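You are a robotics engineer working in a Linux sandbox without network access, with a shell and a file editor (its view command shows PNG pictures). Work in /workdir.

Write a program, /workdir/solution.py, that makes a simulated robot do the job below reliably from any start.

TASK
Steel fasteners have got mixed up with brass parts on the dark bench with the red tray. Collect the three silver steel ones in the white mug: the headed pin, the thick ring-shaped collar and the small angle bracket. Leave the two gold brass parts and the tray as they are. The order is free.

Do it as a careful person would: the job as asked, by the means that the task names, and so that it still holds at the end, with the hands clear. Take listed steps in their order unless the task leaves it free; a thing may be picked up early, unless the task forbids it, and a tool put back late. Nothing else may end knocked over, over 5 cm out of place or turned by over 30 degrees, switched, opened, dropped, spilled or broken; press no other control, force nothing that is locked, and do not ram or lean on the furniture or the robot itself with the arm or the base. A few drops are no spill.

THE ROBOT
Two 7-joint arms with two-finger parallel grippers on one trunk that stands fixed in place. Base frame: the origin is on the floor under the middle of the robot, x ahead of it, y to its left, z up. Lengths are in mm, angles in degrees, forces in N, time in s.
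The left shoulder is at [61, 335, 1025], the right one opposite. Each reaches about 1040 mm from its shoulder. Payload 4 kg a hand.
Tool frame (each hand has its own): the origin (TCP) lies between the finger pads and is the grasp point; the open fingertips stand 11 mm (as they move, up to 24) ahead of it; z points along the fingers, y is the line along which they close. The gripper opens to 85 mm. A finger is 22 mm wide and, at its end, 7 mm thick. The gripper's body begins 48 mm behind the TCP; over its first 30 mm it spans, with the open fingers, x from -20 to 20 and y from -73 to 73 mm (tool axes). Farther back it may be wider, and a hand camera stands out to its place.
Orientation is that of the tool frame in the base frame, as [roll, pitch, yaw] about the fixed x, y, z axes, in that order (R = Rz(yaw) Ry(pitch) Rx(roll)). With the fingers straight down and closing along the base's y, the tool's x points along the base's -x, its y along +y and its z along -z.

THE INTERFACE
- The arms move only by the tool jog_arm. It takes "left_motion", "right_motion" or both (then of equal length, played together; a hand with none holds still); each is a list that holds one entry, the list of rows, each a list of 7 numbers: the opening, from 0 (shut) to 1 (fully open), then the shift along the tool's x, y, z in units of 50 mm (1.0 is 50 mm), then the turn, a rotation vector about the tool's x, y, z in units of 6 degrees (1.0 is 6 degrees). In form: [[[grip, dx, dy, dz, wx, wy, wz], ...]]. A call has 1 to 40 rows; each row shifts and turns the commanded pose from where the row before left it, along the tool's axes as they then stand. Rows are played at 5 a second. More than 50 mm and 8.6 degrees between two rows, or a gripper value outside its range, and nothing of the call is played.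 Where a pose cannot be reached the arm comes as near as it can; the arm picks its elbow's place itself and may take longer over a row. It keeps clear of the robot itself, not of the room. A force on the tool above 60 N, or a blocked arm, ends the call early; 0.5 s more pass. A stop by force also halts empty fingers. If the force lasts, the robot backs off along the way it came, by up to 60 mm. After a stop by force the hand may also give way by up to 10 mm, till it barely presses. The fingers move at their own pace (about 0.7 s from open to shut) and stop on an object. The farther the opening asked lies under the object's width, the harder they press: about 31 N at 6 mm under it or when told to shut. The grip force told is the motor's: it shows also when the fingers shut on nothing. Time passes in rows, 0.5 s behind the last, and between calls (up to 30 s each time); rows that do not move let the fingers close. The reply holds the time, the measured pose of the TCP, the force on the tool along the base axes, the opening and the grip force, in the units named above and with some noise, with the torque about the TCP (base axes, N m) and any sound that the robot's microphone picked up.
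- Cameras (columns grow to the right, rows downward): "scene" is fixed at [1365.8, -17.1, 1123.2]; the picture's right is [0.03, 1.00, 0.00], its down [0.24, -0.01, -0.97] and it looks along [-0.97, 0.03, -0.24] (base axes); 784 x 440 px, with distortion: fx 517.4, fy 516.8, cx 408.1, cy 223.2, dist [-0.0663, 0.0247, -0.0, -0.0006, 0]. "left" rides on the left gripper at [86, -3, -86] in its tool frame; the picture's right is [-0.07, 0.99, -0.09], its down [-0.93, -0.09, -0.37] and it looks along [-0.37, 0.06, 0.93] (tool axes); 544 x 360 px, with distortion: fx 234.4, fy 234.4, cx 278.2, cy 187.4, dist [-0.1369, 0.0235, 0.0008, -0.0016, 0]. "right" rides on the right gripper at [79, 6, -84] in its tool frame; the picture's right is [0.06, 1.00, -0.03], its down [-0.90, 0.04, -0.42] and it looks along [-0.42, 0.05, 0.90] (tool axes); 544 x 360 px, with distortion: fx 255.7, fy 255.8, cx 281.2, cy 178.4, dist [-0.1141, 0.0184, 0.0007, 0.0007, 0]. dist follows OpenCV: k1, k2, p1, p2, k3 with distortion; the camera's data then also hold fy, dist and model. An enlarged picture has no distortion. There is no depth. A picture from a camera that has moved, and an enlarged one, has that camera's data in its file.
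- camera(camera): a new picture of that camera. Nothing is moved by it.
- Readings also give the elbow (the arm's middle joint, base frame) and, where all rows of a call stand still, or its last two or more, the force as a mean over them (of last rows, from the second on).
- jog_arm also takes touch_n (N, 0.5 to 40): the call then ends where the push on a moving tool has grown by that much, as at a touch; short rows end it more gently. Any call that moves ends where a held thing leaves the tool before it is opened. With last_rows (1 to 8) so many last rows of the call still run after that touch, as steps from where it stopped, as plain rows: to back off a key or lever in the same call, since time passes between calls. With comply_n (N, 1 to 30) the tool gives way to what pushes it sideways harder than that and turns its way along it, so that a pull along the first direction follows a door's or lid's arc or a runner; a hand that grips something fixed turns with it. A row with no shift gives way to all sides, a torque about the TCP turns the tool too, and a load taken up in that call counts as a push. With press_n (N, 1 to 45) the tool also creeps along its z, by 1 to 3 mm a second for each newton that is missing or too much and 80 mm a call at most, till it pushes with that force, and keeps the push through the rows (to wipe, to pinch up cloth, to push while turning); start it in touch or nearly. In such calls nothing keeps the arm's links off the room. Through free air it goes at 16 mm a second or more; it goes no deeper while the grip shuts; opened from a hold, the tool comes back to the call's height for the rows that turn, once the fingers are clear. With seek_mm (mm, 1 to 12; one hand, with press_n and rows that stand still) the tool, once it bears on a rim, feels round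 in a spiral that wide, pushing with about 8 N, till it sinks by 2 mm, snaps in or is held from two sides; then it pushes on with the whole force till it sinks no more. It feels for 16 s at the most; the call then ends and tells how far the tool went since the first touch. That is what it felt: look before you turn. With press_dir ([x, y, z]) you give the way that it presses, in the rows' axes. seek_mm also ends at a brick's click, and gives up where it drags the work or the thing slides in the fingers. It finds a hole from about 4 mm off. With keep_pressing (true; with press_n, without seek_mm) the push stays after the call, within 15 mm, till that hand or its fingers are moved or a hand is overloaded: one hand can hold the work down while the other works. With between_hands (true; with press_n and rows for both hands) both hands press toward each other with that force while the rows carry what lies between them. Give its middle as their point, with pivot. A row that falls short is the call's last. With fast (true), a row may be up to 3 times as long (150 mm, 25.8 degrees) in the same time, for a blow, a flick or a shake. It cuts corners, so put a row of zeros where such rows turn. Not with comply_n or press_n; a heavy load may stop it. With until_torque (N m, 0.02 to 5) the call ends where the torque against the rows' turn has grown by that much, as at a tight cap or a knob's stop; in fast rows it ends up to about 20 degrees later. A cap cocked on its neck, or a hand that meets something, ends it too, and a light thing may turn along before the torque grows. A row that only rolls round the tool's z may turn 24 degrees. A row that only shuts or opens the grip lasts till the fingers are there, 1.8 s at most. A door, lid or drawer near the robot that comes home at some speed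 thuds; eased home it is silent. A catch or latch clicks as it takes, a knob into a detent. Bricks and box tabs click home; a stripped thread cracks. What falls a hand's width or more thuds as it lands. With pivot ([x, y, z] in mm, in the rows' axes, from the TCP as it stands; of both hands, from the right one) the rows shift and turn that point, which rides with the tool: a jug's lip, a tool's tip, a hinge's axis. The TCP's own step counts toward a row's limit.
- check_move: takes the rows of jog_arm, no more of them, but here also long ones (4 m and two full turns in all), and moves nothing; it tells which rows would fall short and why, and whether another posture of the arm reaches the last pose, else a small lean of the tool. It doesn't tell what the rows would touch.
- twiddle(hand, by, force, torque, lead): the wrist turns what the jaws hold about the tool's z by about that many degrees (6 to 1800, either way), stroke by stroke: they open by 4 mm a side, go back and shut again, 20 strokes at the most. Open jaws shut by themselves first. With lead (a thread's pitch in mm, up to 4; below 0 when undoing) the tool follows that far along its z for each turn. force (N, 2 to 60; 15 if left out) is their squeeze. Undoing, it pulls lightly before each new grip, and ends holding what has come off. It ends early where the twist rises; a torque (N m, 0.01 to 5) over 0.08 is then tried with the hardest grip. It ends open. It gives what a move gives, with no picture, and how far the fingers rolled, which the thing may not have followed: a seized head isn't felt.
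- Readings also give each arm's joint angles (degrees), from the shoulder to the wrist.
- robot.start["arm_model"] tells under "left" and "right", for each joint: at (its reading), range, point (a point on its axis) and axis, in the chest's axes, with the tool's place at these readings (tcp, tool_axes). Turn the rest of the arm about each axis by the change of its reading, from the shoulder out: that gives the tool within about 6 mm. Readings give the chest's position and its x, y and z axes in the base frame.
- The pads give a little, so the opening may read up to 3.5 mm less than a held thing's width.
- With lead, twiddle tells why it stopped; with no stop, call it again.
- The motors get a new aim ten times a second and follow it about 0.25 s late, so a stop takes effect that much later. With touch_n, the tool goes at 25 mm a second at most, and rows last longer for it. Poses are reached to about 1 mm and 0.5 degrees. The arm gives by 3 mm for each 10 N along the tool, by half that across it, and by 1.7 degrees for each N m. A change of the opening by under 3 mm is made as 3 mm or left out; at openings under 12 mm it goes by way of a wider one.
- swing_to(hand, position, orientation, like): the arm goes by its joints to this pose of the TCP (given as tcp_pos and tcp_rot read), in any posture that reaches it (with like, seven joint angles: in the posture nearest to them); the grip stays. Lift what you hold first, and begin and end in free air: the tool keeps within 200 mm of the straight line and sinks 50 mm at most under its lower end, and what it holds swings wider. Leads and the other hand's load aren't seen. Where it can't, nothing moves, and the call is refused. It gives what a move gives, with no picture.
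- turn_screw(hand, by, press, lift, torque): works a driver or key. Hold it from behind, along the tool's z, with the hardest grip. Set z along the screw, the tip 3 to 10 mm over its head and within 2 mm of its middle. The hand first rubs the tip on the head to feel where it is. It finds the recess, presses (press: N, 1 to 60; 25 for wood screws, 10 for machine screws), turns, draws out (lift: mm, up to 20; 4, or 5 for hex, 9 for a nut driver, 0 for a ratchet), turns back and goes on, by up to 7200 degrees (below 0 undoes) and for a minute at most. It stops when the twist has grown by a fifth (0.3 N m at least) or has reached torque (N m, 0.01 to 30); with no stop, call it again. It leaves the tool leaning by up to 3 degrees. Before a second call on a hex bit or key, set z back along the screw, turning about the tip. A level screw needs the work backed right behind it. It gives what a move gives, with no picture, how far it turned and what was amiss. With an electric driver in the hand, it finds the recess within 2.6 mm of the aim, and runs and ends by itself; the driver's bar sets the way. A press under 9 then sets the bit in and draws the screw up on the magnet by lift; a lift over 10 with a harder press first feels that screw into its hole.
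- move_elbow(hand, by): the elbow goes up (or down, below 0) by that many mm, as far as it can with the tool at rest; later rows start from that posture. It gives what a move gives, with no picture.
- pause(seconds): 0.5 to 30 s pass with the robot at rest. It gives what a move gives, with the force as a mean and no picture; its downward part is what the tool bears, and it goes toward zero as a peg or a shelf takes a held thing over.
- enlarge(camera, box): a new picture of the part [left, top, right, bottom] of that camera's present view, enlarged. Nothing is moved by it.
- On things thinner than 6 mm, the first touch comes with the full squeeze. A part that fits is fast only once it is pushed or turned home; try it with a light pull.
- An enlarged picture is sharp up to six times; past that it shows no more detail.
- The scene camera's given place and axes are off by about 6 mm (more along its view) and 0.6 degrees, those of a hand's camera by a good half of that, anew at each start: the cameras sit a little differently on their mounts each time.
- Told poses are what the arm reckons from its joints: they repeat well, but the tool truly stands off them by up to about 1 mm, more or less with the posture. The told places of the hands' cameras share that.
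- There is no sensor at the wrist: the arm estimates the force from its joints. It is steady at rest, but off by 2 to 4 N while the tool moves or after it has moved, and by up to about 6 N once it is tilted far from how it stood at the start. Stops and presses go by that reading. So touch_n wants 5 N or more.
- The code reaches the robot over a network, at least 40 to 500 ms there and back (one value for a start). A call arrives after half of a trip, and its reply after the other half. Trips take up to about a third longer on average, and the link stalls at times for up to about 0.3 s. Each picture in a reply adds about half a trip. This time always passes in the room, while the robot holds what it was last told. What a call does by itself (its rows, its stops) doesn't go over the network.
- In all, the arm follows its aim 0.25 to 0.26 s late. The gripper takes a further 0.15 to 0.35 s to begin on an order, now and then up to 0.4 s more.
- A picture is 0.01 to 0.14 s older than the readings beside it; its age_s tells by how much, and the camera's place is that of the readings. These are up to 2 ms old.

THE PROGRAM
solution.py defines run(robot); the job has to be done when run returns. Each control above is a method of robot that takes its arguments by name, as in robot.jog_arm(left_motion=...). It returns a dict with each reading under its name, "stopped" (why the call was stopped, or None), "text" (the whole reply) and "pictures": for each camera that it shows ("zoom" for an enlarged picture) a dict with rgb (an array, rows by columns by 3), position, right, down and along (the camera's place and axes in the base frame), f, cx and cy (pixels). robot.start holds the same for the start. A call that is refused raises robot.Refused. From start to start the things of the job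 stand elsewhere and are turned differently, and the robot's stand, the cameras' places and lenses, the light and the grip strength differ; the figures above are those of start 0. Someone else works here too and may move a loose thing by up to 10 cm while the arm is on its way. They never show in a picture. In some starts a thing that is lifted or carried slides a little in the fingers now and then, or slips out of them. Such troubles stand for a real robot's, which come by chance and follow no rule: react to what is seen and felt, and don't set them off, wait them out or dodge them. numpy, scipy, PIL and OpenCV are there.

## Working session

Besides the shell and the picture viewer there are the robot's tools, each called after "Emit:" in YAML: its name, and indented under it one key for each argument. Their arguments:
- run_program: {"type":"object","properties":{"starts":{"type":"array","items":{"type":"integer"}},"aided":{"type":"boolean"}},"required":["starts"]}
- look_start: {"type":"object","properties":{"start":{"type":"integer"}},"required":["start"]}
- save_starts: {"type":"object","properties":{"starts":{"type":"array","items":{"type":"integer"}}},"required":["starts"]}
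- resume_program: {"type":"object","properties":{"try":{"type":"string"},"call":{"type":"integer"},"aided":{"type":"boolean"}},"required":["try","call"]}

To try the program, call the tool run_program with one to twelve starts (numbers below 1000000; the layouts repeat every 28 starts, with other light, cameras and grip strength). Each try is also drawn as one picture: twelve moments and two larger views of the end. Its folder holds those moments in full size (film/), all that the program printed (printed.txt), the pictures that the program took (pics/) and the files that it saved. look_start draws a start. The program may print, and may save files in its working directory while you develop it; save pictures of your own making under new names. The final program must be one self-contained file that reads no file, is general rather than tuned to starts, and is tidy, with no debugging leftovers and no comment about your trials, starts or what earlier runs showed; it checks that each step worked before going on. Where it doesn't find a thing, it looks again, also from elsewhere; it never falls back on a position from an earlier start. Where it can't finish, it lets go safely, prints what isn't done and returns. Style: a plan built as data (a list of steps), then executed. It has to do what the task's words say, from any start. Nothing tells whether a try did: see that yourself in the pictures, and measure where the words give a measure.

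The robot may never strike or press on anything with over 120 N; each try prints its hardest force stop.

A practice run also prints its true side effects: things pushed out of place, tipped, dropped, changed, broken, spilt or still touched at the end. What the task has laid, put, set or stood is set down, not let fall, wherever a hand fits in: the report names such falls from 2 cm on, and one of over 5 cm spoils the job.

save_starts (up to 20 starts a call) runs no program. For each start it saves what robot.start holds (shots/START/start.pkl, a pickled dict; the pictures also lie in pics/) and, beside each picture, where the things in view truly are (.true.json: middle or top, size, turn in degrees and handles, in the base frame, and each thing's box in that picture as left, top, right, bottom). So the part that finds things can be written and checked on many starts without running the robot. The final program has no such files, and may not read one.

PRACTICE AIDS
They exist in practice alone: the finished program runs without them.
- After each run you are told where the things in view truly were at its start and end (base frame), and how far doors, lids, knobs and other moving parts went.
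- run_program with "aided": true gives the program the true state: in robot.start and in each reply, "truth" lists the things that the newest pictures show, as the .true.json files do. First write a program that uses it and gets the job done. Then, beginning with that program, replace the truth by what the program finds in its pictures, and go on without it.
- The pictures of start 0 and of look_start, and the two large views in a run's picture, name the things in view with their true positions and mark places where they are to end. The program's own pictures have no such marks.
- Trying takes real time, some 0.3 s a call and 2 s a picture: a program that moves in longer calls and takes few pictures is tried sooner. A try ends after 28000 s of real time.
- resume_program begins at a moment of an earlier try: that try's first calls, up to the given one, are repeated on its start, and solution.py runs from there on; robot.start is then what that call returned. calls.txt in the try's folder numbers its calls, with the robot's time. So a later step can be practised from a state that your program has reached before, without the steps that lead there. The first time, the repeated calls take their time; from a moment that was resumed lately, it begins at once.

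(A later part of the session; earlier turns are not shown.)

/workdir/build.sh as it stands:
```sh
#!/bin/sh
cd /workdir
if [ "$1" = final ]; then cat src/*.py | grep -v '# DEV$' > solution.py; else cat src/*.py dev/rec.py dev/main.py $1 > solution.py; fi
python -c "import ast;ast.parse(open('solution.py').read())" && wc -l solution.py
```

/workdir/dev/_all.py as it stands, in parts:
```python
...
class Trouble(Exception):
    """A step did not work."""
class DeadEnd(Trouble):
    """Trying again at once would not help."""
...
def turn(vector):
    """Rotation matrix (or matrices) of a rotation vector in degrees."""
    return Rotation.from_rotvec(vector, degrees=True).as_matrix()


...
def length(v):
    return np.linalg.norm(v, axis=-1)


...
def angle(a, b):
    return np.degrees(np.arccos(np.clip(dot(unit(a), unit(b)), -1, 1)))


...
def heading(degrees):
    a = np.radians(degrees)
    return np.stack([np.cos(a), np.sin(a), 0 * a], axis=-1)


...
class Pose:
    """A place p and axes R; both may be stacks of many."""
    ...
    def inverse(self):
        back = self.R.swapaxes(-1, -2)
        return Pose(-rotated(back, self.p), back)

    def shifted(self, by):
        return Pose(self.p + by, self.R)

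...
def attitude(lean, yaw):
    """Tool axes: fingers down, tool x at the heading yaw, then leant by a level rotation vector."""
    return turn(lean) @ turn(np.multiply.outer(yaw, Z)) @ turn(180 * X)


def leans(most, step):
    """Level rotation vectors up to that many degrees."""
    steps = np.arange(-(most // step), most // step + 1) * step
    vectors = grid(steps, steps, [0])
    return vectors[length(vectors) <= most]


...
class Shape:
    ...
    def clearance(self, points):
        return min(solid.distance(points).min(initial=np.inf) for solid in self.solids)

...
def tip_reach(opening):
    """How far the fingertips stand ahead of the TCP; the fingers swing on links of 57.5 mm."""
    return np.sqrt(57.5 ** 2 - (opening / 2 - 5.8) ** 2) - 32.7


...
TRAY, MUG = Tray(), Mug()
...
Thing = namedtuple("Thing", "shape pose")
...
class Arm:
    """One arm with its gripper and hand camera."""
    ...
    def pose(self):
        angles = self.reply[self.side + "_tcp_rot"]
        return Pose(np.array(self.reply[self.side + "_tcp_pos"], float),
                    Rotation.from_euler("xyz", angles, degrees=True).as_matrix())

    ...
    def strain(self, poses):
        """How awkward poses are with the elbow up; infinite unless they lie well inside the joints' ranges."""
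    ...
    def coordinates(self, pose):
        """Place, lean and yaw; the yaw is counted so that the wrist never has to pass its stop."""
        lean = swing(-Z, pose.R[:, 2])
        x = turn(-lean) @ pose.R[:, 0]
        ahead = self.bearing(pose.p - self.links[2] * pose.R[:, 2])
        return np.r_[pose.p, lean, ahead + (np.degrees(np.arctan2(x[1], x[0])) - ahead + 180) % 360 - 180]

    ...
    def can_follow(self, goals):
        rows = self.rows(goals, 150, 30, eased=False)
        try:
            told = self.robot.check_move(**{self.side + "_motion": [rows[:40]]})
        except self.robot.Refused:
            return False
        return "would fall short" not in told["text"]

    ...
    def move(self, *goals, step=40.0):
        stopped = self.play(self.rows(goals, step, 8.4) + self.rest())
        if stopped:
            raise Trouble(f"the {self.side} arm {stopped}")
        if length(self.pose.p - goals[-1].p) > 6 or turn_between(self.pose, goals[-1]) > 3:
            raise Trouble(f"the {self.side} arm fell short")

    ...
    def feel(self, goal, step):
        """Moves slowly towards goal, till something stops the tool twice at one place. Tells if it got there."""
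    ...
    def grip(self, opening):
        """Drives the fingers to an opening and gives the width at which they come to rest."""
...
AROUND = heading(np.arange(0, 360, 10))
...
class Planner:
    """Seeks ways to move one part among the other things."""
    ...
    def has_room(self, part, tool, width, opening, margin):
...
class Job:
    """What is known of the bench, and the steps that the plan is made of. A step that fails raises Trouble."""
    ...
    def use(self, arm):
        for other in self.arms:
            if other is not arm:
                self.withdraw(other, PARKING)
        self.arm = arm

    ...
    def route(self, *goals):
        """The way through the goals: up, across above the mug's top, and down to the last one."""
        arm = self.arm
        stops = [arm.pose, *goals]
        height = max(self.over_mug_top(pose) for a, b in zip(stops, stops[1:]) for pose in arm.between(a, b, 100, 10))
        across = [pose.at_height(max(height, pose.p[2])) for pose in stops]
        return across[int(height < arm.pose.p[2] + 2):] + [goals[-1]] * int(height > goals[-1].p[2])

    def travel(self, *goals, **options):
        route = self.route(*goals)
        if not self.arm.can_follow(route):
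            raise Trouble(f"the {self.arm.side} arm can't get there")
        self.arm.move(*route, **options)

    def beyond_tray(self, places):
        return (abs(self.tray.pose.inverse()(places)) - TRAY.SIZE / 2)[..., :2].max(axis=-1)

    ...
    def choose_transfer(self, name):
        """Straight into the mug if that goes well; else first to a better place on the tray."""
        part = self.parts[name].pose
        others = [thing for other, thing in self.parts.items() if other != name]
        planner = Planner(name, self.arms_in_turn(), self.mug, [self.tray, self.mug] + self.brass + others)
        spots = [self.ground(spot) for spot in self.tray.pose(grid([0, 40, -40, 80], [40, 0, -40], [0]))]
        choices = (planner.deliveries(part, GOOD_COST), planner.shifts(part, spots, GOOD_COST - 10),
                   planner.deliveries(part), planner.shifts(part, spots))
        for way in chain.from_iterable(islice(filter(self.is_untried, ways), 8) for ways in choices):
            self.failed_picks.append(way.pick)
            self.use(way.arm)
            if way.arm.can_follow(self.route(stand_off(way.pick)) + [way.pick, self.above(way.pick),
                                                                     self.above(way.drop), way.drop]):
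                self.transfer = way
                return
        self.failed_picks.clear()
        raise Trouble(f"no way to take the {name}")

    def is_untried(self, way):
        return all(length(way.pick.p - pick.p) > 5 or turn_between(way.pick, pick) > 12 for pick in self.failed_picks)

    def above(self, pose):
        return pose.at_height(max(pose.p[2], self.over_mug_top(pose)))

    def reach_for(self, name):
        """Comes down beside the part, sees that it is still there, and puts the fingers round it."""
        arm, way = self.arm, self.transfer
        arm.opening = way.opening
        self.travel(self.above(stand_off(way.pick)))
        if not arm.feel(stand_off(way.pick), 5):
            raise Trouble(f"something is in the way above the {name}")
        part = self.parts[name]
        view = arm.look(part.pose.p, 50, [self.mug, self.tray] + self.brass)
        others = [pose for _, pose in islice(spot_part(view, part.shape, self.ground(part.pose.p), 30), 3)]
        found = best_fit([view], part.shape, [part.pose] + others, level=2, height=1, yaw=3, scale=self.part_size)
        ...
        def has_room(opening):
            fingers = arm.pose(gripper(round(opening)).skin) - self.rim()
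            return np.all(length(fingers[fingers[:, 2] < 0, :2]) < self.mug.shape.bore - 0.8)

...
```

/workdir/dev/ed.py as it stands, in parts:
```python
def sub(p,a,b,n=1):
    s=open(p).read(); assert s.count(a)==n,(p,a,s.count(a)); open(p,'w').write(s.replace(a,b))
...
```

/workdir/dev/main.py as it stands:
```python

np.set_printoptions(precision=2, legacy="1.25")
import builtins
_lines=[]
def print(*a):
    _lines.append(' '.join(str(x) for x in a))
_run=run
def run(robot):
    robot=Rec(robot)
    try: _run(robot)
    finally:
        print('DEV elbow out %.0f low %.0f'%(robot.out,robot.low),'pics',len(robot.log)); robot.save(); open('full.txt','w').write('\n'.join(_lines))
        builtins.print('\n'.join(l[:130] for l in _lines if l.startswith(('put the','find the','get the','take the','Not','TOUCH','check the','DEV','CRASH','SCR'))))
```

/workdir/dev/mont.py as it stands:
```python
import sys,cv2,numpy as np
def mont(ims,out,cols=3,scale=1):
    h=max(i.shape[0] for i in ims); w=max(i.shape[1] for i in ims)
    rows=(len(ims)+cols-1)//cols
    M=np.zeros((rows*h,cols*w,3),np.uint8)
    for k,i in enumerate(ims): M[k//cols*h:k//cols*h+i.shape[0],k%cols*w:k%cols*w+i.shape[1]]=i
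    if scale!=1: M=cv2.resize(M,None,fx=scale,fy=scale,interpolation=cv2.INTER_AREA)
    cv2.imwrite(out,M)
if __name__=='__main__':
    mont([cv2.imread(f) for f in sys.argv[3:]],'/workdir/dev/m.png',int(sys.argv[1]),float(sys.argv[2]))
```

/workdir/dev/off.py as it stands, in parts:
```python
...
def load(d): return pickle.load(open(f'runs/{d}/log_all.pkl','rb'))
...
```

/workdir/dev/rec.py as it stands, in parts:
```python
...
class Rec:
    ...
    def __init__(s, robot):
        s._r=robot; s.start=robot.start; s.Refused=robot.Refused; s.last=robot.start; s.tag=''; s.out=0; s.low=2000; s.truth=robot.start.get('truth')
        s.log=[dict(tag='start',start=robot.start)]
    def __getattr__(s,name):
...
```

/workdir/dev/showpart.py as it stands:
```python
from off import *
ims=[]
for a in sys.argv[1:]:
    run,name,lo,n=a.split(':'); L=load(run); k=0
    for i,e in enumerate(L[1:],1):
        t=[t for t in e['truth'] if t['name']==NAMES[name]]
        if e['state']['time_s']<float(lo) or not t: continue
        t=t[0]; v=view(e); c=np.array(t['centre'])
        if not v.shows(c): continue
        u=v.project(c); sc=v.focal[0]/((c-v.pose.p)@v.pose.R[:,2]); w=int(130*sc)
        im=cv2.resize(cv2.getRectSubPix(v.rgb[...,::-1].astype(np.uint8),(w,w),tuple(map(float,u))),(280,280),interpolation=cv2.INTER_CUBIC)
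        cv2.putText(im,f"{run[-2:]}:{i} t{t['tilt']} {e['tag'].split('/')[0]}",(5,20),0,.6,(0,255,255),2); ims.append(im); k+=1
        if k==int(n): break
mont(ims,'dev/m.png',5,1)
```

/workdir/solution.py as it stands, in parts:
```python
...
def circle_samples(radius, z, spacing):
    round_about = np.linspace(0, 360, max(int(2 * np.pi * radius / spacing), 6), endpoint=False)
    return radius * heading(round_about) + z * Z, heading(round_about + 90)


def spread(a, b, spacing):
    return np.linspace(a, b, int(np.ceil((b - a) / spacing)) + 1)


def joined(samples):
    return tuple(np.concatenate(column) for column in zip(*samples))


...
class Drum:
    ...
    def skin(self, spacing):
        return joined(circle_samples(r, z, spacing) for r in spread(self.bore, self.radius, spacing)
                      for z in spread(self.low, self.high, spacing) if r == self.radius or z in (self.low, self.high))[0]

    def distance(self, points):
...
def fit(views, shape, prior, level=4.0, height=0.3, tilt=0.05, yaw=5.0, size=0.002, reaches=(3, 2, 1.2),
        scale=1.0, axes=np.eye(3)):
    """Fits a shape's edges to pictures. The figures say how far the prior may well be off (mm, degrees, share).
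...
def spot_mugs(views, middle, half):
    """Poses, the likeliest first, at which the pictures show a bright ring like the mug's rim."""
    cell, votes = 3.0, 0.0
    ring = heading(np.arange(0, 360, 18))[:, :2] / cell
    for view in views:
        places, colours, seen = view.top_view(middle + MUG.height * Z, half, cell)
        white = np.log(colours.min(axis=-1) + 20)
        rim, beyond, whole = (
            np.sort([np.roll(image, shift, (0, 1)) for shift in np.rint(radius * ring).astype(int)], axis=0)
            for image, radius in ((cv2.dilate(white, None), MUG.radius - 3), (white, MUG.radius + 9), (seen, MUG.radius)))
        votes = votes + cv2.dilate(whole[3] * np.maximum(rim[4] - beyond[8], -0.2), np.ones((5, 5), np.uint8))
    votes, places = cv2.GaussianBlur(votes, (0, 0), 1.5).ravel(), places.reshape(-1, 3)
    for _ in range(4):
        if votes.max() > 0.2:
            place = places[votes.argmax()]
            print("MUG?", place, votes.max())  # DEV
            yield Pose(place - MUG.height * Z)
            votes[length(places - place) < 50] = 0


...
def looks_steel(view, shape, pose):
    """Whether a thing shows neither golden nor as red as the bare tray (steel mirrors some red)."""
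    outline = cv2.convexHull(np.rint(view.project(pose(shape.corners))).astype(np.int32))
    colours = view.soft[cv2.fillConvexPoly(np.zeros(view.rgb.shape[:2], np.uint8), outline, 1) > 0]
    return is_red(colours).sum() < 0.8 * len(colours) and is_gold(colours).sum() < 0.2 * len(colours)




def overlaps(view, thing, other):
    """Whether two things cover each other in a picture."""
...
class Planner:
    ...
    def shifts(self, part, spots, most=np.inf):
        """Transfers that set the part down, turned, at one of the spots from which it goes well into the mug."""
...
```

```bash
cd /workdir && cat dev/ed.py && PYTHONPATH=dev python - <<'E'
from ed import *
s=open(P).read().rstrip('\n')
s+='''

    def slides(self, part):
        """(arm, tool pose, shift) for the shut fingertips to bear on the part and slide it where it has more room."""
        skin = part(self.shape.skin)
        outline = skin * [1, 1, 0] + (skin[:, 2].min() + 22) * Z

        def room(shift):
            return min(other.clearance(at.inverse()(outline + shift)) for other, at in self.obstacles)

        shift = max(32 * AROUND, key=lambda way: np.prod([room(share * way) for share in (0.25, 0.5, 0.75, 1)]))
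        axes = np.concatenate([attitude(leans(30, 10), yaw) for yaw in range(0, 360, 15)])
        for spot, arm in product(part.p + sorted(leans(12, 6), key=length), self.arms):
            top = skin[length((skin - spot)[:, :2]) < 9, 2].max(initial=0)
            tools = Pose(np.r_[spot[:2], top + 1] - tip_reach(0) * axes[..., 2], axes)
            costs = np.maximum(arm.strain(tools), arm.strain(tools.shifted(125 * Z))) + angle(axes[..., 2], -Z)
            for i in np.argsort(costs)[:60]:
                if costs[i] < np.inf and all(self.has_room(part, tools[i].shifted(s * shift), 0, 0, 2) for s in (0, 1)):
                    yield arm, tools[i], shift

'''
open(P,'w').write(s)
sub(J,'''        self.failed_picks.clear()
        raise Trouble(f"no way to take the {name}")
''','''        self.failed_picks.clear()
        if self.slide_clear(planner.slides(part)):
            raise Trouble(f"the {name} was slid clear to be taken anew")
        raise DeadEnd(f"no way to take the {name}")

    def slide_clear(self, slides):
        for arm, tool, shift in islice(slides, 8):
            self.use(arm)
            if arm.can_follow(self.route(tool) + [tool.shifted(shift)]):
                arm.grip(0)
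                self.travel(self.above(tool))
                arm.feel(tool.shifted(-6 * Z), 3)
                pressed = arm.pose.shifted(-1.5 * Z)
                print("TOUCH slide", tool.p, arm.pose.p, shift, arm.reply[arm.side + "_ft_force"])  # DEV
                arm.move(pressed, pressed.shifted(shift), step=4)
                print("TOUCH slid", arm.pose.p, arm.reply[arm.side + "_ft_force"])  # DEV
                return True
        return False
''')
E
./build.sh
cat > dev/t23.py <<'E'
from off import *
class R0:
    def __init__(s,st): s.start=st
st=pickle.load(open('shots/65/start.pkl','rb'))
arms=[Arm(R0(st),x) for x in('right','left')]
tray=Pose(np.array([501,33,755.]),turn(-94*Z)); mug=Pose(np.array([584,-175,755.]),turn(0*Z))
th=[Thing(TRAY,tray),Thing(MUG,mug)]
p=Pose(np.array([559,-65,771.]),turn(-95*Z))
P=Planner('bracket',arms,th[1],th)
t=time.time()
for a,tl,s in islice(P.slides(p),4): print(a.side,a.coordinates(tl),s,time.time()-t)
E
Q=1 python dev/t23.py
```

```text
def sub(p,a,b,n=1):
    s=open(p).read(); assert s.count(a)==n,(p,a,s.count(a)); open(p,'w').write(s.replace(a,b))
B='src/10_base.py'; S='src/12_shapes.py'; V='src/15_view.py'; P='src/30_planner.py'; J='src/40_job.py'; A='src/20_arm.py'
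1611 solution.py
right [559.   -65.   786.51  -0.    -0.     0.    45.  ] [-24.51  20.57   0.  ] 0.05189108848571777
right [559.   -65.   786.51  -0.    -0.     0.    60.  ] [-24.51  20.57   0.  ] 0.055640459060668945
right [559.   -65.   786.51  -0.     0.     0.   -15.  ] [-24.51  20.57   0.  ] 0.058391571044921875
right [559.   -65.   786.51  -0.     0.     0.   -30.  ] [-24.51  20.57   0.  ] 0.06143450736999512
```

Emit:
resume_program:
  try: "018_start37"
  call: 98
  aided: true

```text
start 37: the program crashed; ended at 179 s after 0 calls; force stops 0; side effects: none; picture: runs/019_start37/film.png
truly, at the start (base frame, mm): steel collar middle [537.0, 110.0, 768.0], turned -94.0 degrees; lathe mug top [584.0, -174.0, 762.0], turned -1.0 degrees; headed pin middle [471.0, 35.0, 779.0], turned -94.0 degrees; angle bracket middle [525.0, -49.0, 771.0], turned -94.0 degrees; brass bush middle [462.0, 116.0, 771.0], turned -94.0 degrees; mug middle [602.0, -174.0, 802.0], turned -1.0 degrees; hexagon spacer middle [450.0, -49.0, 774.0], turned -94.0 degrees; red press tray middle [501.0, 33.0, 770.0], turned -94.0 degrees
truly, at the end (base frame, mm): steel collar middle [537.0, 110.0, 768.0], turned -94.0 degrees; lathe mug top [584.0, -174.0, 762.0], turned -1.0 degrees; headed pin middle [471.0, 35.0, 779.0], turned -94.0 degrees; angle bracket middle [554.0, -64.0, 771.0], turned -95.0 degrees; mug middle [602.0, -174.0, 802.0], turned -1.0 degrees; hexagon spacer middle [450.0, -49.0, 774.0], turned -94.0 degrees; piercing punch middle [802.0, -353.0, 874.0], turned -66.0 degrees; piercing punch middle [828.0, -189.0, 874.0], turned 66.0 degrees
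DEV elbow out 0 low 2000 pics 1
Traceback (most recent call last):
  File "solution.py", line 1608, in run
    try: _run(robot)
         ~~~~^^^^^^^
  File "solution.py", line 1560, in run
    job = Job(robot)
  File "solution.py", line 1057, in __init__
    self.arms = [Arm(robot, side) for side in ("left", "right")]
                 ~~~^^^^^^^^^^^^^
  File "solution.py", line 658, in __init__
    self.lens = View(robot.start["pictures"][side], screens=[(gripper(round(self.width)), self.pose)])
                     ~~~~~~~~~~~~~~~~~~~~~~~^^^^^^
KeyError: 'left'
```

```bash
cd /workdir && PYTHONPATH=dev python - <<'E'
from ed import *
sub('dev/rec.py',"        s.log=[dict(tag='start'","""        for c in ('left','right','scene'):
            if c not in s.start.setdefault('pictures',{}): s.start['pictures'][c]=robot.camera(camera=c)['pictures'][c]
        s.log=[dict(tag='start'""")
E
./build.sh
```

```text
1613 solution.py
```

Emit:
resume_program:
  try: "018_start37"
  call: 98
  aided: true

```text
start 37: the program ran to its end; ended at 582 s after 235 calls; force stops 0; side effects: none; picture: runs/020_start37/film.png
truly, at the start (base frame, mm): steel collar middle [537.0, 110.0, 768.0], turned -94.0 degrees; lathe mug top [584.0, -174.0, 762.0], turned -1.0 degrees; headed pin middle [471.0, 35.0, 779.0], turned -94.0 degrees; angle bracket middle [525.0, -49.0, 771.0], turned -94.0 degrees; brass bush middle [462.0, 116.0, 771.0], turned -94.0 degrees; mug middle [602.0, -174.0, 802.0], turned -1.0 degrees; hexagon spacer middle [450.0, -49.0, 774.0], turned -94.0 degrees; red press tray middle [501.0, 33.0, 770.0], turned -94.0 degrees
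truly, at the end (base frame, mm): steel collar middle [584.0, -175.0, 773.0], turned -119.0 degrees; lathe mug top [585.0, -174.0, 762.0], turned -1.0 degrees; headed pin middle [571.0, -179.0, 802.0], turned -111.0 degrees; angle bracket middle [585.0, -175.0, 774.0], turned -116.0 degrees
TOUCH [553.7 -63.7 784.7] [ 0.07 -1.1  -4.07] [-1.6, -1.2, 0.5]
TOUCH [553.8 -63.6 784.7] [-0.03 -1.2  -4.07] [-1.1, -1.1, 0.5]
TOUCH slide [553.77 -64.8  786.63] [553.8 -63.6 784.7] [-24.51  20.57   0.  ] [-1.1, -1.1, 0.5]
TOUCH slid [530.7 -43.7 784.7] [-0.6, -1.9, 3.4]
put the bracket in the mug: the bracket was slid clear to be taken anew
put the collar in the mug: it slipped out of the fingers
put the collar in the mug: it slipped out of the fingers
DEV elbow out 389 low 1257 pics 57
```

```bash
cd /workdir && grep -n "ERR\|WAY\|BRASS\|put the\|GUESS bracket" runs/020_start37/full.txt | head -30
```

```text
31:GUESS bracket 111 [553.7  -62.17 760.39] False
34:BRASS 2 tray [499.95  31.58 754.99] [0.96]
39:   ERR bracket [-0.23 -0.8   0.12] yaw -0 tilt 0/0
45:put the bracket in the mug: the bracket was slid clear to be taken anew
49:GUESS bracket 113 [529.81 -41.96 760.39] False
52:BRASS 2 tray [499.81  31.79 755.02] [0.96]
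57:   ERR bracket [-0.3  -1.11  0.01] yaw -0 tilt 0/0
59:WAY bracket right 73 True 2 15 [549.18 -39.94 793.61  -0.01  -0.01   0.    84.56] [ 587.38 -170.22  853.12  -14.    -24.25    0.     60.  ]
62:   ERR bracket [ 0.4  -1.58  0.36] yaw -0 tilt 0/0
67:   ERR bracket [-0.31 -0.77 -0.12] yaw -0 tilt 28/28
69:   ERR mug [-0.03 -1.17 -0.07] yaw -4 tilt 0/None
81:BRASS 2 tray [499.87  31.85 755.02] [0.97]
86:   ERR collar [-0.51 -0.63  0.27] yaw 94 tilt 0/0
88:WAY collar right 52 True 36 60 [534.34 107.22 787.5    7.07  -7.07   0.    45.  ] [ 583.83 -175.02  839.16   -0.     -0.      0.     20.  ]
91:   ERR collar [-0.09 -1.08  0.15] yaw 94 tilt 0/0
93:put the collar in the mug: it slipped out of the fingers
99:BRASS 2 tray [499.81  31.65 754.98] [0.97]
104:   ERR collar [-0.31 -1.12  0.28] yaw 92 tilt 0/0
106:WAY collar right 52 True 36 60 [533.54 106.73 787.51   7.07  -7.07   0.    45.  ] [ 583.87 -175.24  839.19   -0.     -0.      0.     20.  ]
109:   ERR collar [ 0.02 -1.32  0.29] yaw 92 tilt 0/0
111:put the collar in the mug: it slipped out of the fingers
117:BRASS 2 tray [500.02  32.   754.97] [0.96]
122:   ERR collar [-0.22 -1.56  0.53] yaw 89 tilt 0/0
124:WAY collar right 52 True 36 60 [531.63 107.29 787.75   7.07  -7.07   0.    45.  ] [ 583.67 -175.1   839.14   -0.     -0.      0.     20.  ]
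127:   ERR collar [ 0.25 -1.79  0.49] yaw 89 tilt 0/0
132:   ERR collar [ 0.15 -0.32  1.12] yaw 134 tilt 9/9
134:   ERR mug [-0.97 -0.99  0.46] yaw -4 tilt 0/None
145:BRASS 2 tray [499.58  31.84 755.02] [0.96]
150:   ERR pin [-0.55 -0.77 -0.09] yaw 94 tilt 0/0
152:WAY pin right 19 True 14 38 [470.46  34.23 805.69  -0.     0.01   0.    45.  ] [ 577.57 -177.52  839.29   -2.39    6.58    0.     20.  ]
```

View /workdir/runs/020_start37/film.png

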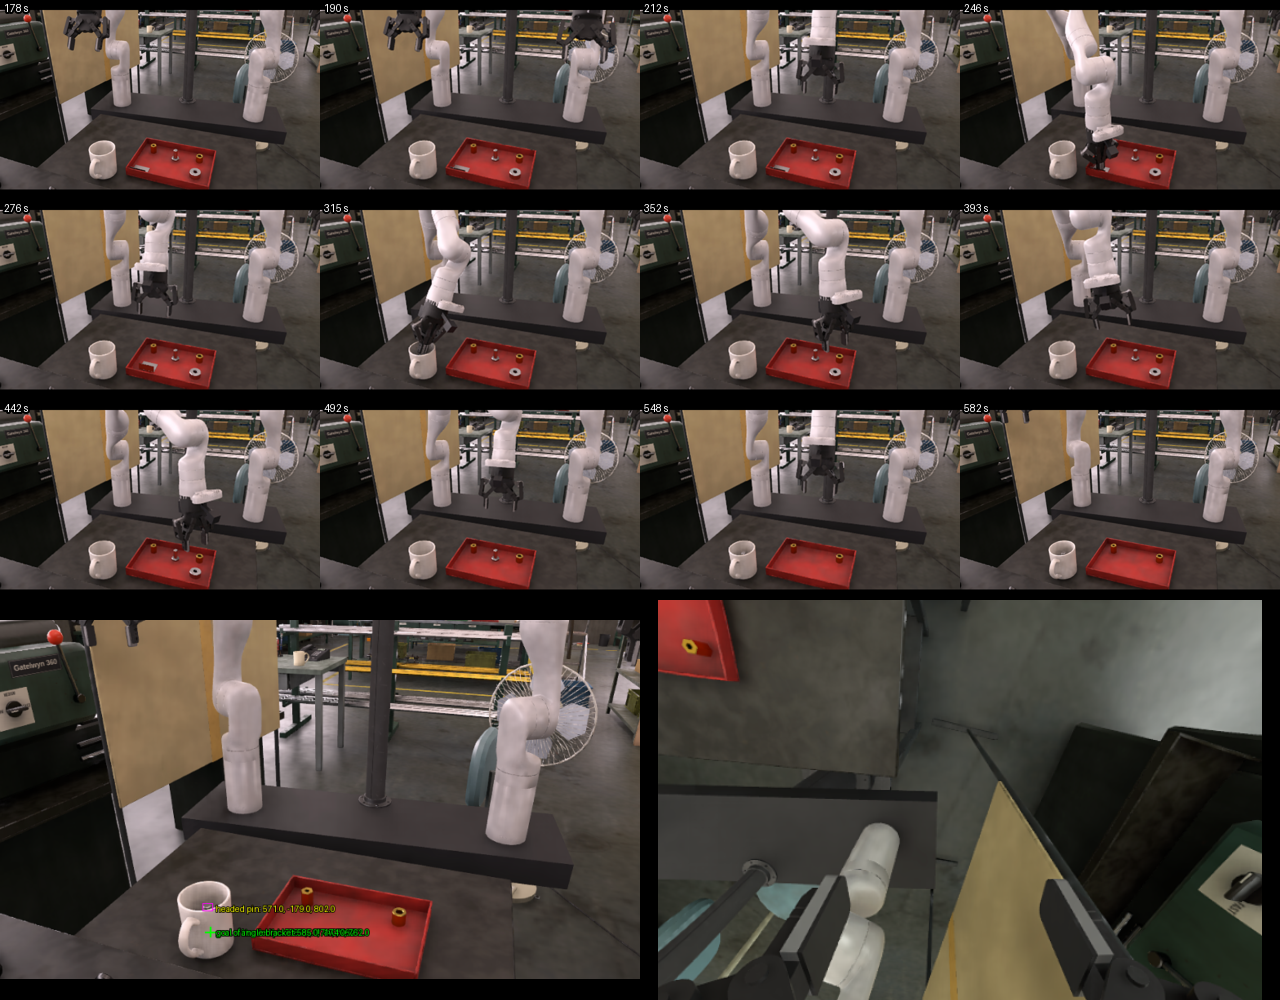

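```bash
cd /workdir && grep -n "SCR\|put the\|^-- .*check_mug" runs/016_start32/full.txt | head -12; awk '$2>75 && $2<125' runs/016_start32/calls.txt | head -50
```

```text
26:-- 47 check_mug bracket
44:put the bracket in the mug: the bracket is no longer where it was
45:-- 91 check_mug bracket
65:SCR drop bracket [481.  28. 913.]
67:put the bracket in the mug: test drop
68:-- 148 check_mug bracket
212:put the bracket in the mug: the bracket is nowhere in sight
213:-- 497 check_mug bracket
352:put the bracket in the mug: the bracket is nowhere in sight
353:-- 816 check_mug bracket
477:put the bracket in the mug: the bracket is nowhere in sight
478:-- 1124 check_mug bracket
40 76.0 s jog_arm
41 79.1 s jog_arm
42 79.5 s enlarge
43 82.0 s pause
44 85.7 s jog_arm
45 89.0 s swing_to
46 91.3 s jog_arm
47 91.7 s check_move
48 95.2 s jog_arm
49 95.6 s enlarge
50 96.2 s check_move
51 99.7 s jog_arm
52 100.1 s enlarge
53 102.7 s check_move
54 105.0 s jog_arm
55 105.3 s enlarge
56 106.7 s check_move
57 109.2 s jog_arm
58 109.5 s enlarge
59 112.1 s check_move
60 112.5 s check_move
61 116.0 s jog_arm
62 119.1 s jog_arm
63 119.5 s enlarge
64 123.6 s jog_arm
```

```bash
cd /workdir && awk '$2>125 && $2<152' runs/016_start32/calls.txt
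```

```text
65 125.3 s jog_arm
66 127.0 s jog_arm
67 128.7 s jog_arm
68 130.0 s pause
69 133.3 s jog_arm
70 133.7 s check_move
71 136.6 s jog_arm
72 138.5 s jog_arm
73 140.4 s pause
74 142.6 s jog_arm
75 145.7 s swing_to
76 147.6 s jog_arm
77 148.0 s check_move
78 151.5 s jog_arm
79 151.9 s enlarge
```

Emit:
resume_program:
  try: "016_start32"
  call: 76
  aided: true

```text
start 32: the program ran to its end; ended at 550 s after 201 calls; force stops 0; side effects: none; picture: runs/021_start32/film.png
truly, at the start (base frame, mm): steel collar middle [439.0, 230.0, 761.0], turned -89.0 degrees; lathe mug top [517.0, -96.0, 755.0], turned 103.0 degrees; headed pin middle [380.0, 149.0, 772.0], turned -89.0 degrees; angle bracket middle [441.0, 71.0, 764.0], turned -89.0 degrees; mug middle [513.0, -78.0, 796.0], turned 103.0 degrees; piercing punch middle [753.0, 403.0, 868.0], turned -142.0 degrees; brass bush middle [364.0, 229.0, 764.0], turned -89.0 degrees; hexagon spacer middle [366.0, 64.0, 767.0], turned -89.0 degrees; red press tray middle [410.0, 150.0, 763.0], turned -89.0 degrees; piercing punch middle [807.0, 176.0, 868.0], turned -39.0 degrees; piercing punch middle [857.0, 269.0, 868.0], turned 38.0 degrees; piercing punch middle [821.0, -67.0, 868.0], turned 72.0 degrees; piercing punch middle [806.0, -23.0, 868.0], turned -108.0 degrees
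truly, at the end (base frame, mm): steel collar middle [512.0, -99.0, 766.0], turned -136.0 degrees; lathe mug top [517.0, -96.0, 755.0], turned 103.0 degrees; headed pin middle [504.0, -101.0, 795.0], turned -127.0 degrees; angle bracket middle [517.0, -96.0, 767.0], turned -91.0 degrees
DEV elbow out 358 low 1238 pics 57
```

```bash
cd /workdir && sed -n 26,110p runs/021_start32/full.txt | cut -c1-170; Q=1 python dev/showpart.py 021_start32:bracket:200:15
```

```text
-- 182 check_mug bracket
MUGSEEN [-0.24 -0.06 -0.14] [0.99] [238.]
-- 186 find_part bracket
GUESS bracket 58 [487.78 263.54 779.08] False
GUESS collar 112 [439.03 231.04 762.08] False
GUESS pin 46 [440.28 233.54 773.08] False
GUESS pin 45 [379.03 149.79 773.08] False
BRASS 2 tray [410.28 151.04 748.93] [0.91]
INSPECT bracket 1 None False
GUESS bracket 62 [341.81  31.57 779.08] False
INSPECT bracket 1 None False
GUESS bracket 61 [478.06  39.07 779.08] False
INSPECT bracket 1 (150, array([0.67]), 1.051) False
   rival 129
INSPECT bracket 2 (57, array([0.65, 0.21]), 1.041) False
   rival 47
INSPECT bracket 3 (42, array([0.67, 0.4 , 0.33]), 0.957) False
   rival 30
GUESS bracket 60 [475.56  39.07 779.08] False
GUESS bracket 54 [476.81   7.82 779.08] False
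INSPECT bracket 1 (111, array([0.66]), 1.008) False
   rival 52
INSPECT bracket 2 (52, array([0.67, 0.26]), 1.032) False
   rival 45
INSPECT bracket 3 (33, array([0.5 , 0.32, 0.52]), 0.955) False
   rival 28
GUESS bracket 60 [487.78 261.04 779.08] False
INSPECT bracket 1 None False
GUESS bracket 56 [479.03 269.79 779.08] False
GUESS bracket 49 [435.28   9.79 779.08] False
INSPECT bracket 1 (33, array([0.43]), 1.004) False
GUESS bracket 49 [330.28 261.04 779.08] False
INSPECT bracket 1 None False
GUESS bracket 53 [470.84  45.86 775.08] False
GUESS bracket 50 [473.34  45.86 775.08] False
GUESS bracket 48 [467.09  14.61 775.08] False
GUESS bracket 33 [475.84  13.36 775.08] False
GUESS bracket 69 [461.81  29.07 765.08] True
INSPECT bracket 1 (250, array([0.95]), 1.0) True
   rival 233
INSPECT bracket 2 (170, array([0.93, 0.77]), 1.0) True
   rival 128
INSPECT bracket 3 (205, array([0.96, 0.79, 0.79]), 0.998) True
   rival 96
   ERR bracket [-0.4   0.51 -0.35] yaw -0 tilt 1/0
-- 309 choose_transfer bracket
WAY bracket right 67 True 2 26 [492.69  28.26 812.48   0.32  -0.59   0.    86.64] [517.87 -89.65 846.86  -4.86 -27.57   0.    80.  ]
-- 309 reach_for bracket
LAST [ 0.16 -0.39  0.16] [0.92]
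   ERR bracket [-0.24  0.12 -0.19] yaw -0 tilt 1/0
-- 339 take bracket
-- 345 carry bracket
-- 349 lower bracket
HELD bracket [-0.65  0.11  0.38] 0.6797754407103459 [0.82]
   ERR bracket [ 0.09  0.02 -0.87] yaw 0 tilt 28/28
MUGSEEN [ 0.48  0.12 -0.12] [0.96] [152.41]
   ERR mug [-0.68  0.74  0.82] yaw -3 tilt 0/None
AIM 52.91435573977091 [518.11 -88.77 846.75  -4.86 -27.57   0.    80.  ] 0.4125641963690778 [  0.01   0.83 -62.55]
LOWERED True [ -7.12   1.08 -26.08]
-- 358 let_go bracket
OPENED 16.94305456490695 16.8 -1.7107636412267382 [-1.2, -2.8, 4.2] 0.0
-- 373 confirm bracket
MUGSEEN [-0.51  0.08 -0.02] [0.99] [238.]
-- 379 check_mug collar
MUGSEEN [-0.04  0.03 -0.01] [0.99] [238.]
-- 382 find_part collar
GUESS collar 112 [437.58 232.04 762.08] False
GUESS pin 55 [380.08 149.54 773.08] False
BRASS 2 tray [410.08 150.79 748.96] [0.96]
INSPECT collar 1 (99, array([0.82]), 0.996) False
   rival 22
INSPECT collar 2 (114, array([0.81, 0.89]), 0.995) False
   rival 4
   ERR collar [-0.75  1.24  1.01] yaw 89 tilt 0/0
-- 394 choose_transfer collar
WAY collar right 53 True 36 60 [436.73 228.61 781.23   8.66  -5.     0.    60.01] [515.77 -95.16 832.72  -0.    -0.     0.    20.  ]
-- 394 reach_for collar
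LAST [-0.22 -0.43 -0.37] [0.78]
   ERR collar [-0.98  0.81  0.64] yaw 89 tilt 0/0
-- 412 take collar
-- 419 carry collar
-- 425 lower collar
HELD collar [-0.51  0.04  0.05] 1.3838334201031137 [0.85]
   ERR collar [-0.82  0.07  0.49] yaw 149 tilt 9/10
MUGSEEN [ 0.27 -0.36 -0.14] [0.93] [122.66]
```

View /workdir/dev/m.png

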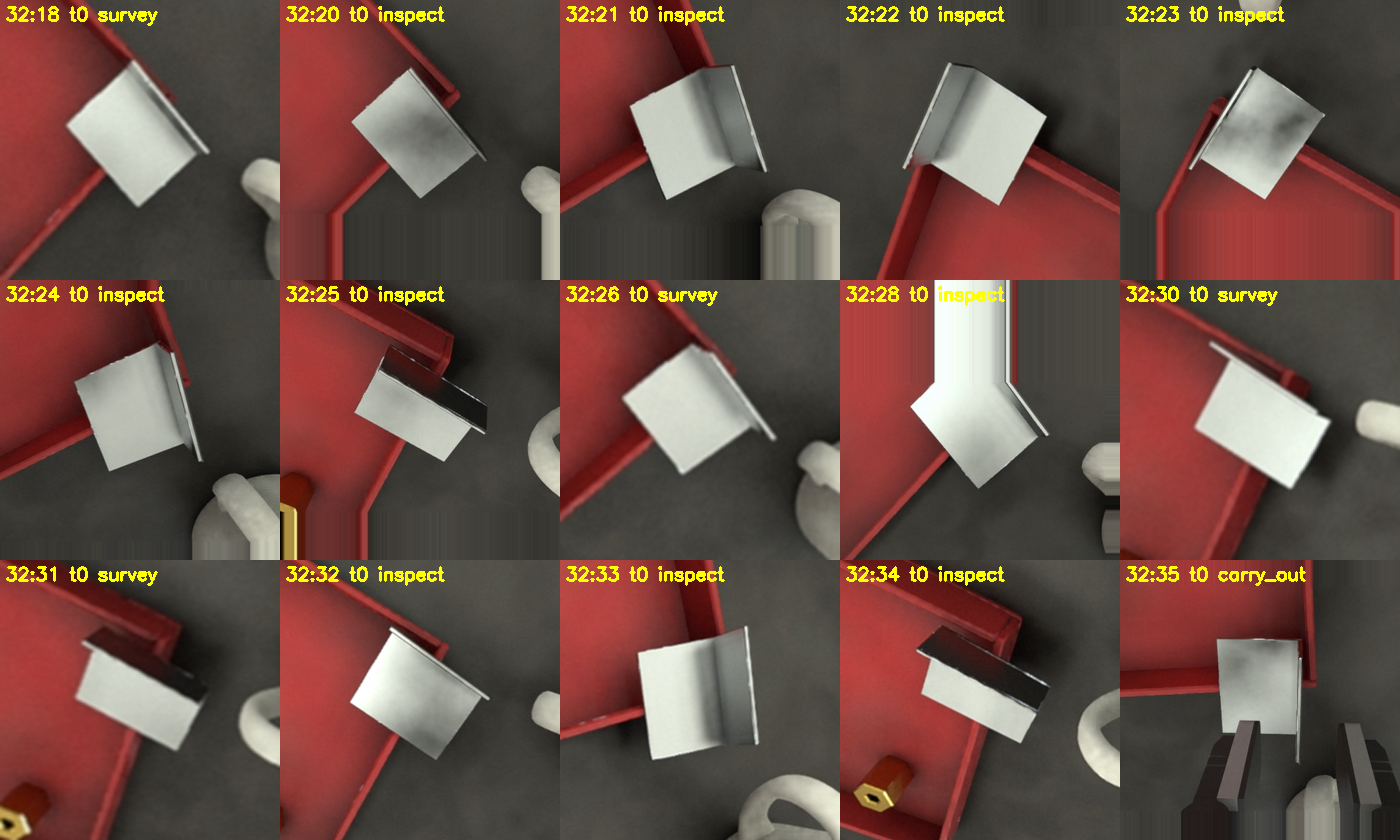

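```bash
cd /workdir && cat > dev/mugmove.py <<'E'

# dev harness: the stored mug place is made wrong, as if the mug had been moved
_take=Job.take; _let=Job.let_go; _done=set(); _rng=None
def _shift(self):
    global _rng
    if _rng is None: _rng=np.random.default_rng(int(abs(self.robot.start['pictures']['left']['f'])*1000))
    while 1:
        d=_rng.uniform(15,100)*heading(_rng.uniform(0,360))
        if self.beyond_tray(self.mug.pose.p+d)>42: break
    self.mug=self.mug._replace(pose=self.mug.pose.shifted(d)); print('SCR mug',d.round()); return d
def take(self,name):
    _take(self,name)
    if name not in _done and name!='pin':
        _done.add(name); d=_shift(self); self.transfer=replace(self.transfer,drop=self.transfer.drop.shifted(d))
def let_go(self,name):
    _let(self,name)
    if name=='pin' and name not in _done: _done.add(name); _shift(self)
Job.take=take; Job.let_go=let_go
E
./build.sh dev/mugmove.py
```

```text
1631 solution.py
```

Emit:
run_program:
  starts: [56,57,58,59]
  aided: true

```text
start 56: the program ran to its end; ended at 328 s after 217 calls; force stops 0; side effects: none; picture: runs/022_start56/film.png
truly, at the start (base frame, mm): steel collar middle [703.0, -159.0, 760.0], turned 90.0 degrees; lathe mug top [759.0, 147.0, 754.0], turned 63.0 degrees; headed pin middle [762.0, -79.0, 771.0], turned 90.0 degrees; angle bracket middle [702.0, 1.0, 763.0], turned 90.0 degrees; piercing punch middle [367.0, -200.0, 866.0], turned 128.0 degrees; piercing punch middle [331.0, -266.0, 866.0], turned -128.0 degrees; piercing punch middle [278.0, -117.0, 866.0], turned 82.0 degrees; piercing punch middle [309.0, -49.0, 866.0], turned 40.0 degrees; piercing punch middle [355.0, 27.0, 866.0], turned -133.0 degrees; piercing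 punch middle [304.0, 188.0, 866.0], turned 97.0 degrees; piercing punch middle [340.0, 279.0, 866.0], turned 70.0 degrees; piercing punch middle [322.0, 386.0, 866.0], turned 88.0 degrees; piercing punch middle [366.0, -434.0, 866.0], turned 135.0 degrees
truly, at the end (base frame, mm): steel collar middle [745.0, 153.0, 770.0], turned 102.0 degrees; lathe mug top [758.0, 148.0, 754.0], turned 62.0 degrees; headed pin middle [774.0, 145.0, 796.0], turned 89.0 degrees; angle bracket middle [758.0, 148.0, 779.0], turned -32.0 degrees; piercing punch middle [366.0, -434.0, 866.0], turned 135.0 degrees; piercing punch middle [322.0, 386.0, 866.0], turned 88.0 degrees; piercing punch middle [340.0, 279.0, 866.0], turned 70.0 degrees; piercing punch middle [331.0, -266.0, 866.0], turned -128.0 degrees; piercing punch middle [367.0, -200.0, 866.0], turned 128.0 degrees; piercing punch middle [304.0, 188.0, 866.0], turned 97.0 degrees
SCR mug [-25. -39.   0.]
SCR mug [-78.  -9.   0.]
put the pin in the mug: the pin is no longer where it was
SCR mug [ 1. 44.  0.]
DEV elbow out 339 low 1198 pics 59

start 57: the program ran to its end; ended at 360 s after 189 calls; force stops 0; side effects: none; picture: runs/022_start57/film.png
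truly, at the start (base frame, mm): steel collar middle [471.0, 245.0, 755.0], turned -90.0 degrees; lathe mug top [497.0, -113.0, 749.0], turned 78.0 degrees; headed pin middle [411.0, 165.0, 766.0], turned -90.0 degrees; angle bracket middle [471.0, 85.0, 758.0], turned -90.0 degrees; mug middle [500.0, -95.0, 790.0], turned 78.0 degrees; brass bush middle [396.0, 245.0, 758.0], turned -90.0 degrees; hexagon spacer middle [396.0, 80.0, 761.0], turned -90.0 degrees; red press tray middle [441.0, 165.0, 757.0], turned -90.0 degrees; piercing punch middle [807.0, -123.0, 861.0], turned 121.0 degrees; piercing punch middle [796.0, 66.0, 861.0], turned -87.0 degrees
truly, at the end (base frame, mm): steel collar middle [489.0, -107.0, 760.0], turned -95.0 degrees; lathe mug top [497.0, -113.0, 749.0], turned 79.0 degrees; headed pin middle [475.0, -123.0, 789.0], turned -107.0 degrees; angle bracket middle [496.0, -113.0, 761.0], turned -140.0 degrees
SCR mug [-79. -50.   0.]
SCR mug [22.  0.  0.]
SCR mug [ 57. -12.   0.]
DEV elbow out 343 low 1218 pics 54

start 58: the program ran to its end; ended at 289 s after 190 calls; force stops 0; side effects: none; picture: runs/022_start58/film.png
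truly, at the start (base frame, mm): steel collar middle [462.0, 127.0, 767.0], turned -95.0 degrees; lathe mug top [396.0, -183.0, 761.0], turned 159.0 degrees; headed pin middle [396.0, 52.0, 778.0], turned -95.0 degrees; angle bracket middle [449.0, -32.0, 770.0], turned -95.0 degrees; mug middle [379.0, -177.0, 802.0], turned 159.0 degrees; brass bush middle [388.0, 133.0, 770.0], turned -95.0 degrees; red press tray middle [426.0, 50.0, 769.0], turned -95.0 degrees; hexagon spacer middle [374.0, -31.0, 773.0], turned -95.0 degrees; piercing punch middle [832.0, 206.0, 874.0], turned 80.0 degrees; piercing punch middle [801.0, 276.0, 874.0], turned -129.0 degrees; piercing punch middle [753.0, -393.0, 874.0], turned -151.0 degrees
truly, at the end (base frame, mm): steel collar middle [391.0, -169.0, 781.0], turned -144.0 degrees; lathe mug top [396.0, -184.0, 761.0], turned 159.0 degrees; headed pin middle [379.0, -194.0, 810.0], turned -115.0 degrees; angle bracket middle [396.0, -183.0, 773.0], turned -163.0 degrees
SCR mug [-32.  14.   0.]
SCR mug [41. -2.  0.]
TOUCH [ 391.3 -186.5  846.3] [-1.25  0.52 -7.14] [0.2, 0.2, 2.4]
TOUCH [ 391.  -186.3  846.2] [-0.95  0.32 -7.04] [0.3, 0.1, 1.7]
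SCR mug [68. 52.  0.]
DEV elbow out 352 low 1293 pics 53

start 59: the program ran to its end; ended at 360 s after 217 calls; force stops 0; side effects: none; picture: runs/022_start59/film.png
truly, at the start (base frame, mm): steel collar middle [805.0, -191.0, 768.0], turned 92.0 degrees; lathe mug top [661.0, 182.0, 762.0], turned -18.0 degrees; headed pin middle [862.0, -109.0, 779.0], turned 92.0 degrees; angle bracket middle [798.0, -31.0, 771.0], turned 92.0 degrees; piercing punch middle [352.0, 165.0, 874.0], turned 112.0 degrees; piercing punch middle [460.0, 68.0, 874.0], turned 75.0 degrees; piercing punch middle [467.0, 279.0, 874.0], turned 63.0 degrees; piercing punch middle [374.0, -27.0, 874.0], turned -125.0 degrees; piercing punch middle [478.0, -425.0, 874.0], turned 139.0 degrees; piercing punch middle [391.0, -369.0, 874.0], turned -102.0 degrees; piercing punch middle [443.0, -72.0, 874.0], turned 98.0 degrees; piercing punch middle [383.0, -278.0, 874.0], turned 62.0 degrees; mug middle [678.0, 176.0, 803.0], turned -18.0 degrees; piercing punch middle [465.0, -188.0, 874.0], turned 47.0 degrees
truly, at the end (base frame, mm): steel collar middle [674.0, 179.0, 784.0], turned 107.0 degrees; lathe mug top [660.0, 180.0, 762.0], turned -17.0 degrees; headed pin middle [653.0, 175.0, 804.0], turned 102.0 degrees; angle bracket middle [659.0, 180.0, 789.0], turned 172.0 degrees; piercing punch middle [391.0, -369.0, 874.0], turned -102.0 degrees; piercing punch middle [478.0, -425.0, 874.0], turned 139.0 degrees; piercing punch middle [383.0, -278.0, 874.0], turned 62.0 degrees; piercing punch middle [467.0, 279.0, 874.0], turned 63.0 degrees; piercing punch middle [352.0, 165.0, 874.0], turned 112.0 degrees
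SCR mug [51. 83.  0.]
SCR mug [-50.  75.   0.]
put the pin in the mug: the pin is no longer where it was
SCR mug [28. 51.  0.]
DEV elbow out 441 low 1048 pics 60
```

```bash
cd /workdir && PYTHONPATH=dev python - <<'E'
from ed import *
s=open(B).read()
s='''"""Collects the steel pin, collar and bracket from the red tray in the white mug, and leaves the brass parts alone.

The tray, the mug and the parts are located by fitting their edges to pictures from the hand cameras. For each part
a grip is chosen that has room on the tray and lets the fingers bring the part deep into the mug. The plan, a list
of tasks and their steps, stands at the end of the file. Lengths are in mm and angles in degrees.
"""
'''+s
open(B,'w').write(s)
sub(V,"len(colours)\n\n\n\n\ndef overlaps","len(colours)\n\n\ndef overlaps")
sub(S,'''        return joined(circle_samples(r, z, spacing) for r in spread(self.bore, self.radius, spacing)
                      for z in spread(self.low, self.high, spacing) if r == self.radius or z in (self.low, self.high))[0]
''','''        rings = product(spread(self.bore, self.radius, spacing), spread(self.low, self.high, spacing))
        return np.concatenate([circle_samples(r, z, spacing)[0] for r, z in rings
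                               if r == self.radius or z in (self.low, self.high)])
''')
E
./build.sh final; python -m pyflakes solution.py; python -m pycodestyle --max-line-length=120 solution.py | head; awk 'length>120{print FILENAME": "FNR": "$0}' solution.py; grep -n "print(\|truth\|open(\|DEV\|start [0-9]" solution.py
python - <<'E'
import ast,re,collections
s=open('/workdir/solution.py').read(); t=ast.parse(s)
names=[]
for n in ast.walk(t):
    if isinstance(n,(ast.FunctionDef,ast.ClassDef)): names.append(n.name)
    if isinstance(n,ast.alias): names.append(n.asname or n.name)
    if isinstance(n,ast.Name) and isinstance(n.ctx,ast.Store): names.append(n.id)
    if isinstance(n,ast.Attribute) and isinstance(n.ctx,ast.Store): names.append(n.attr)
for n in sorted(set(names)):
    if len(re.findall(r'\b'+n+r'\b',s))<2: print('once',n)
for f in ast.walk(t):
    if isinstance(f,ast.FunctionDef):
        st={n.id for n in ast.walk(f) if isinstance(n,ast.Name) and isinstance(n.ctx,ast.Store)}|{a.arg for a in f.args.args}
        ld={n.id for n in ast.walk(f) if isinstance(n,ast.Name) and isinstance(n.ctx,ast.Load)}
        u=st-ld-{'_','self'}
        if u: print(f.name,u)
for m in re.finditer(r'\n\n\n\n',s): print('blank',s[:m.start()].count('\n'))
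for m in re.finditer(r'[^\n]\n\n?(def |class |# ----|@)',s):
    l=s[:m.start()].split('\n')[-1]
    if not l.startswith(('@','# ---')): print('few blank',s[:m.start()].count('\n'),l)
print(repr(s[-80:]))
E
```

```text
1545 solution.py
solution.py: 509:     return fit([view], pads, tool.shifted(shifts[likeness.argmax()]), height=4, tilt=0.2, yaw=0.2, reaches=(1.5, 1, 0.7))
solution.py: 552:             for image, radius in ((cv2.dilate(white, None), MUG.radius - 3), (white, MUG.radius + 9), (seen, MUG.radius)))
solution.py: 1218:         """Poses, the likeliest first, in which a survey seems to show the part: clear of the tray's wall, unless askew."""
1525:            print(f"{task.title}: {trouble}")
1538:            print("Not done:", task.title)
1541:        print("Not done:", leave.title)
1543:        print(f"Not done: the {name} is not in the mug")
1545:        print("The pin, the collar and the bracket are in the mug.")
once __call__
once __getitem__
once __matmul__
contours {'eye', 'spacing', 'up'}
edges {'up'}
edges {'up'}
edges {'eye', 'up'}
carry {'name'}
blank 354
few blank 645     return other.shape.hit(points, other.pose.inverse()(view.pose.p) - points, near=-np.inf).mean() > 0.1
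few blank 1018                     yield arm, tools[i], shif
'ob.wanted:\n        print("The pin, the collar and the bracket are in the mug.")\n'
python3.13: No module named pyflakes
python3.13: No module named pycodestyle
```

```bash
cd /workdir && PYTHONPATH=dev python - <<'E'
from ed import *
import glob
sub(V,'''    return fit([view], pads, tool.shifted(shifts[likeness.argmax()]), height=4, tilt=0.2, yaw=0.2, reaches=(1.5, 1, 0.7))
''','''    rough = tool.shifted(shifts[likeness.argmax()])
    return fit([view], pads, rough, height=4, tilt=0.2, yaw=0.2, reaches=(1.5, 1, 0.7))
''')
sub(V,'''        rim, beyond, whole = (
            np.sort([np.roll(image, shift, (0, 1)) for shift in np.rint(radius * ring).astype(int)], axis=0)
            for image, radius in ((cv2.dilate(white, None), MUG.radius - 3), (white, MUG.radius + 9), (seen, MUG.radius)))
''','''        circles = (cv2.dilate(white, None), MUG.radius - 3), (white, MUG.radius + 9), (seen, MUG.radius)
        rim, beyond, whole = (
            np.sort([np.roll(image, shift, (0, 1)) for shift in np.rint(radius * ring).astype(int)], axis=0)
            for image, radius in circles)
''')
sub(J,'''"""Poses, the likeliest first, in which a survey seems to show the part: clear of the tray's wall, unless askew."""''',
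'''"""Poses, the likeliest first, in which a survey shows the part: clear of the tray's wall, unless askew."""''')
fs=sorted(glob.glob('src/*.py'))
for f in fs:
    s=open(f).read().strip('\n')
    open(f,'w').write(s+('\n' if f==fs[-1] else '\n\n\n'))
E
./build.sh final; awk 'length>120{print FNR": "$0}' solution.py; grep -n -B3 -A2 "^# ---" solution.py | grep -c "" ; cp solution.py /workdir/dev/final_v1.py
```

```text
1548 solution.py
62
```

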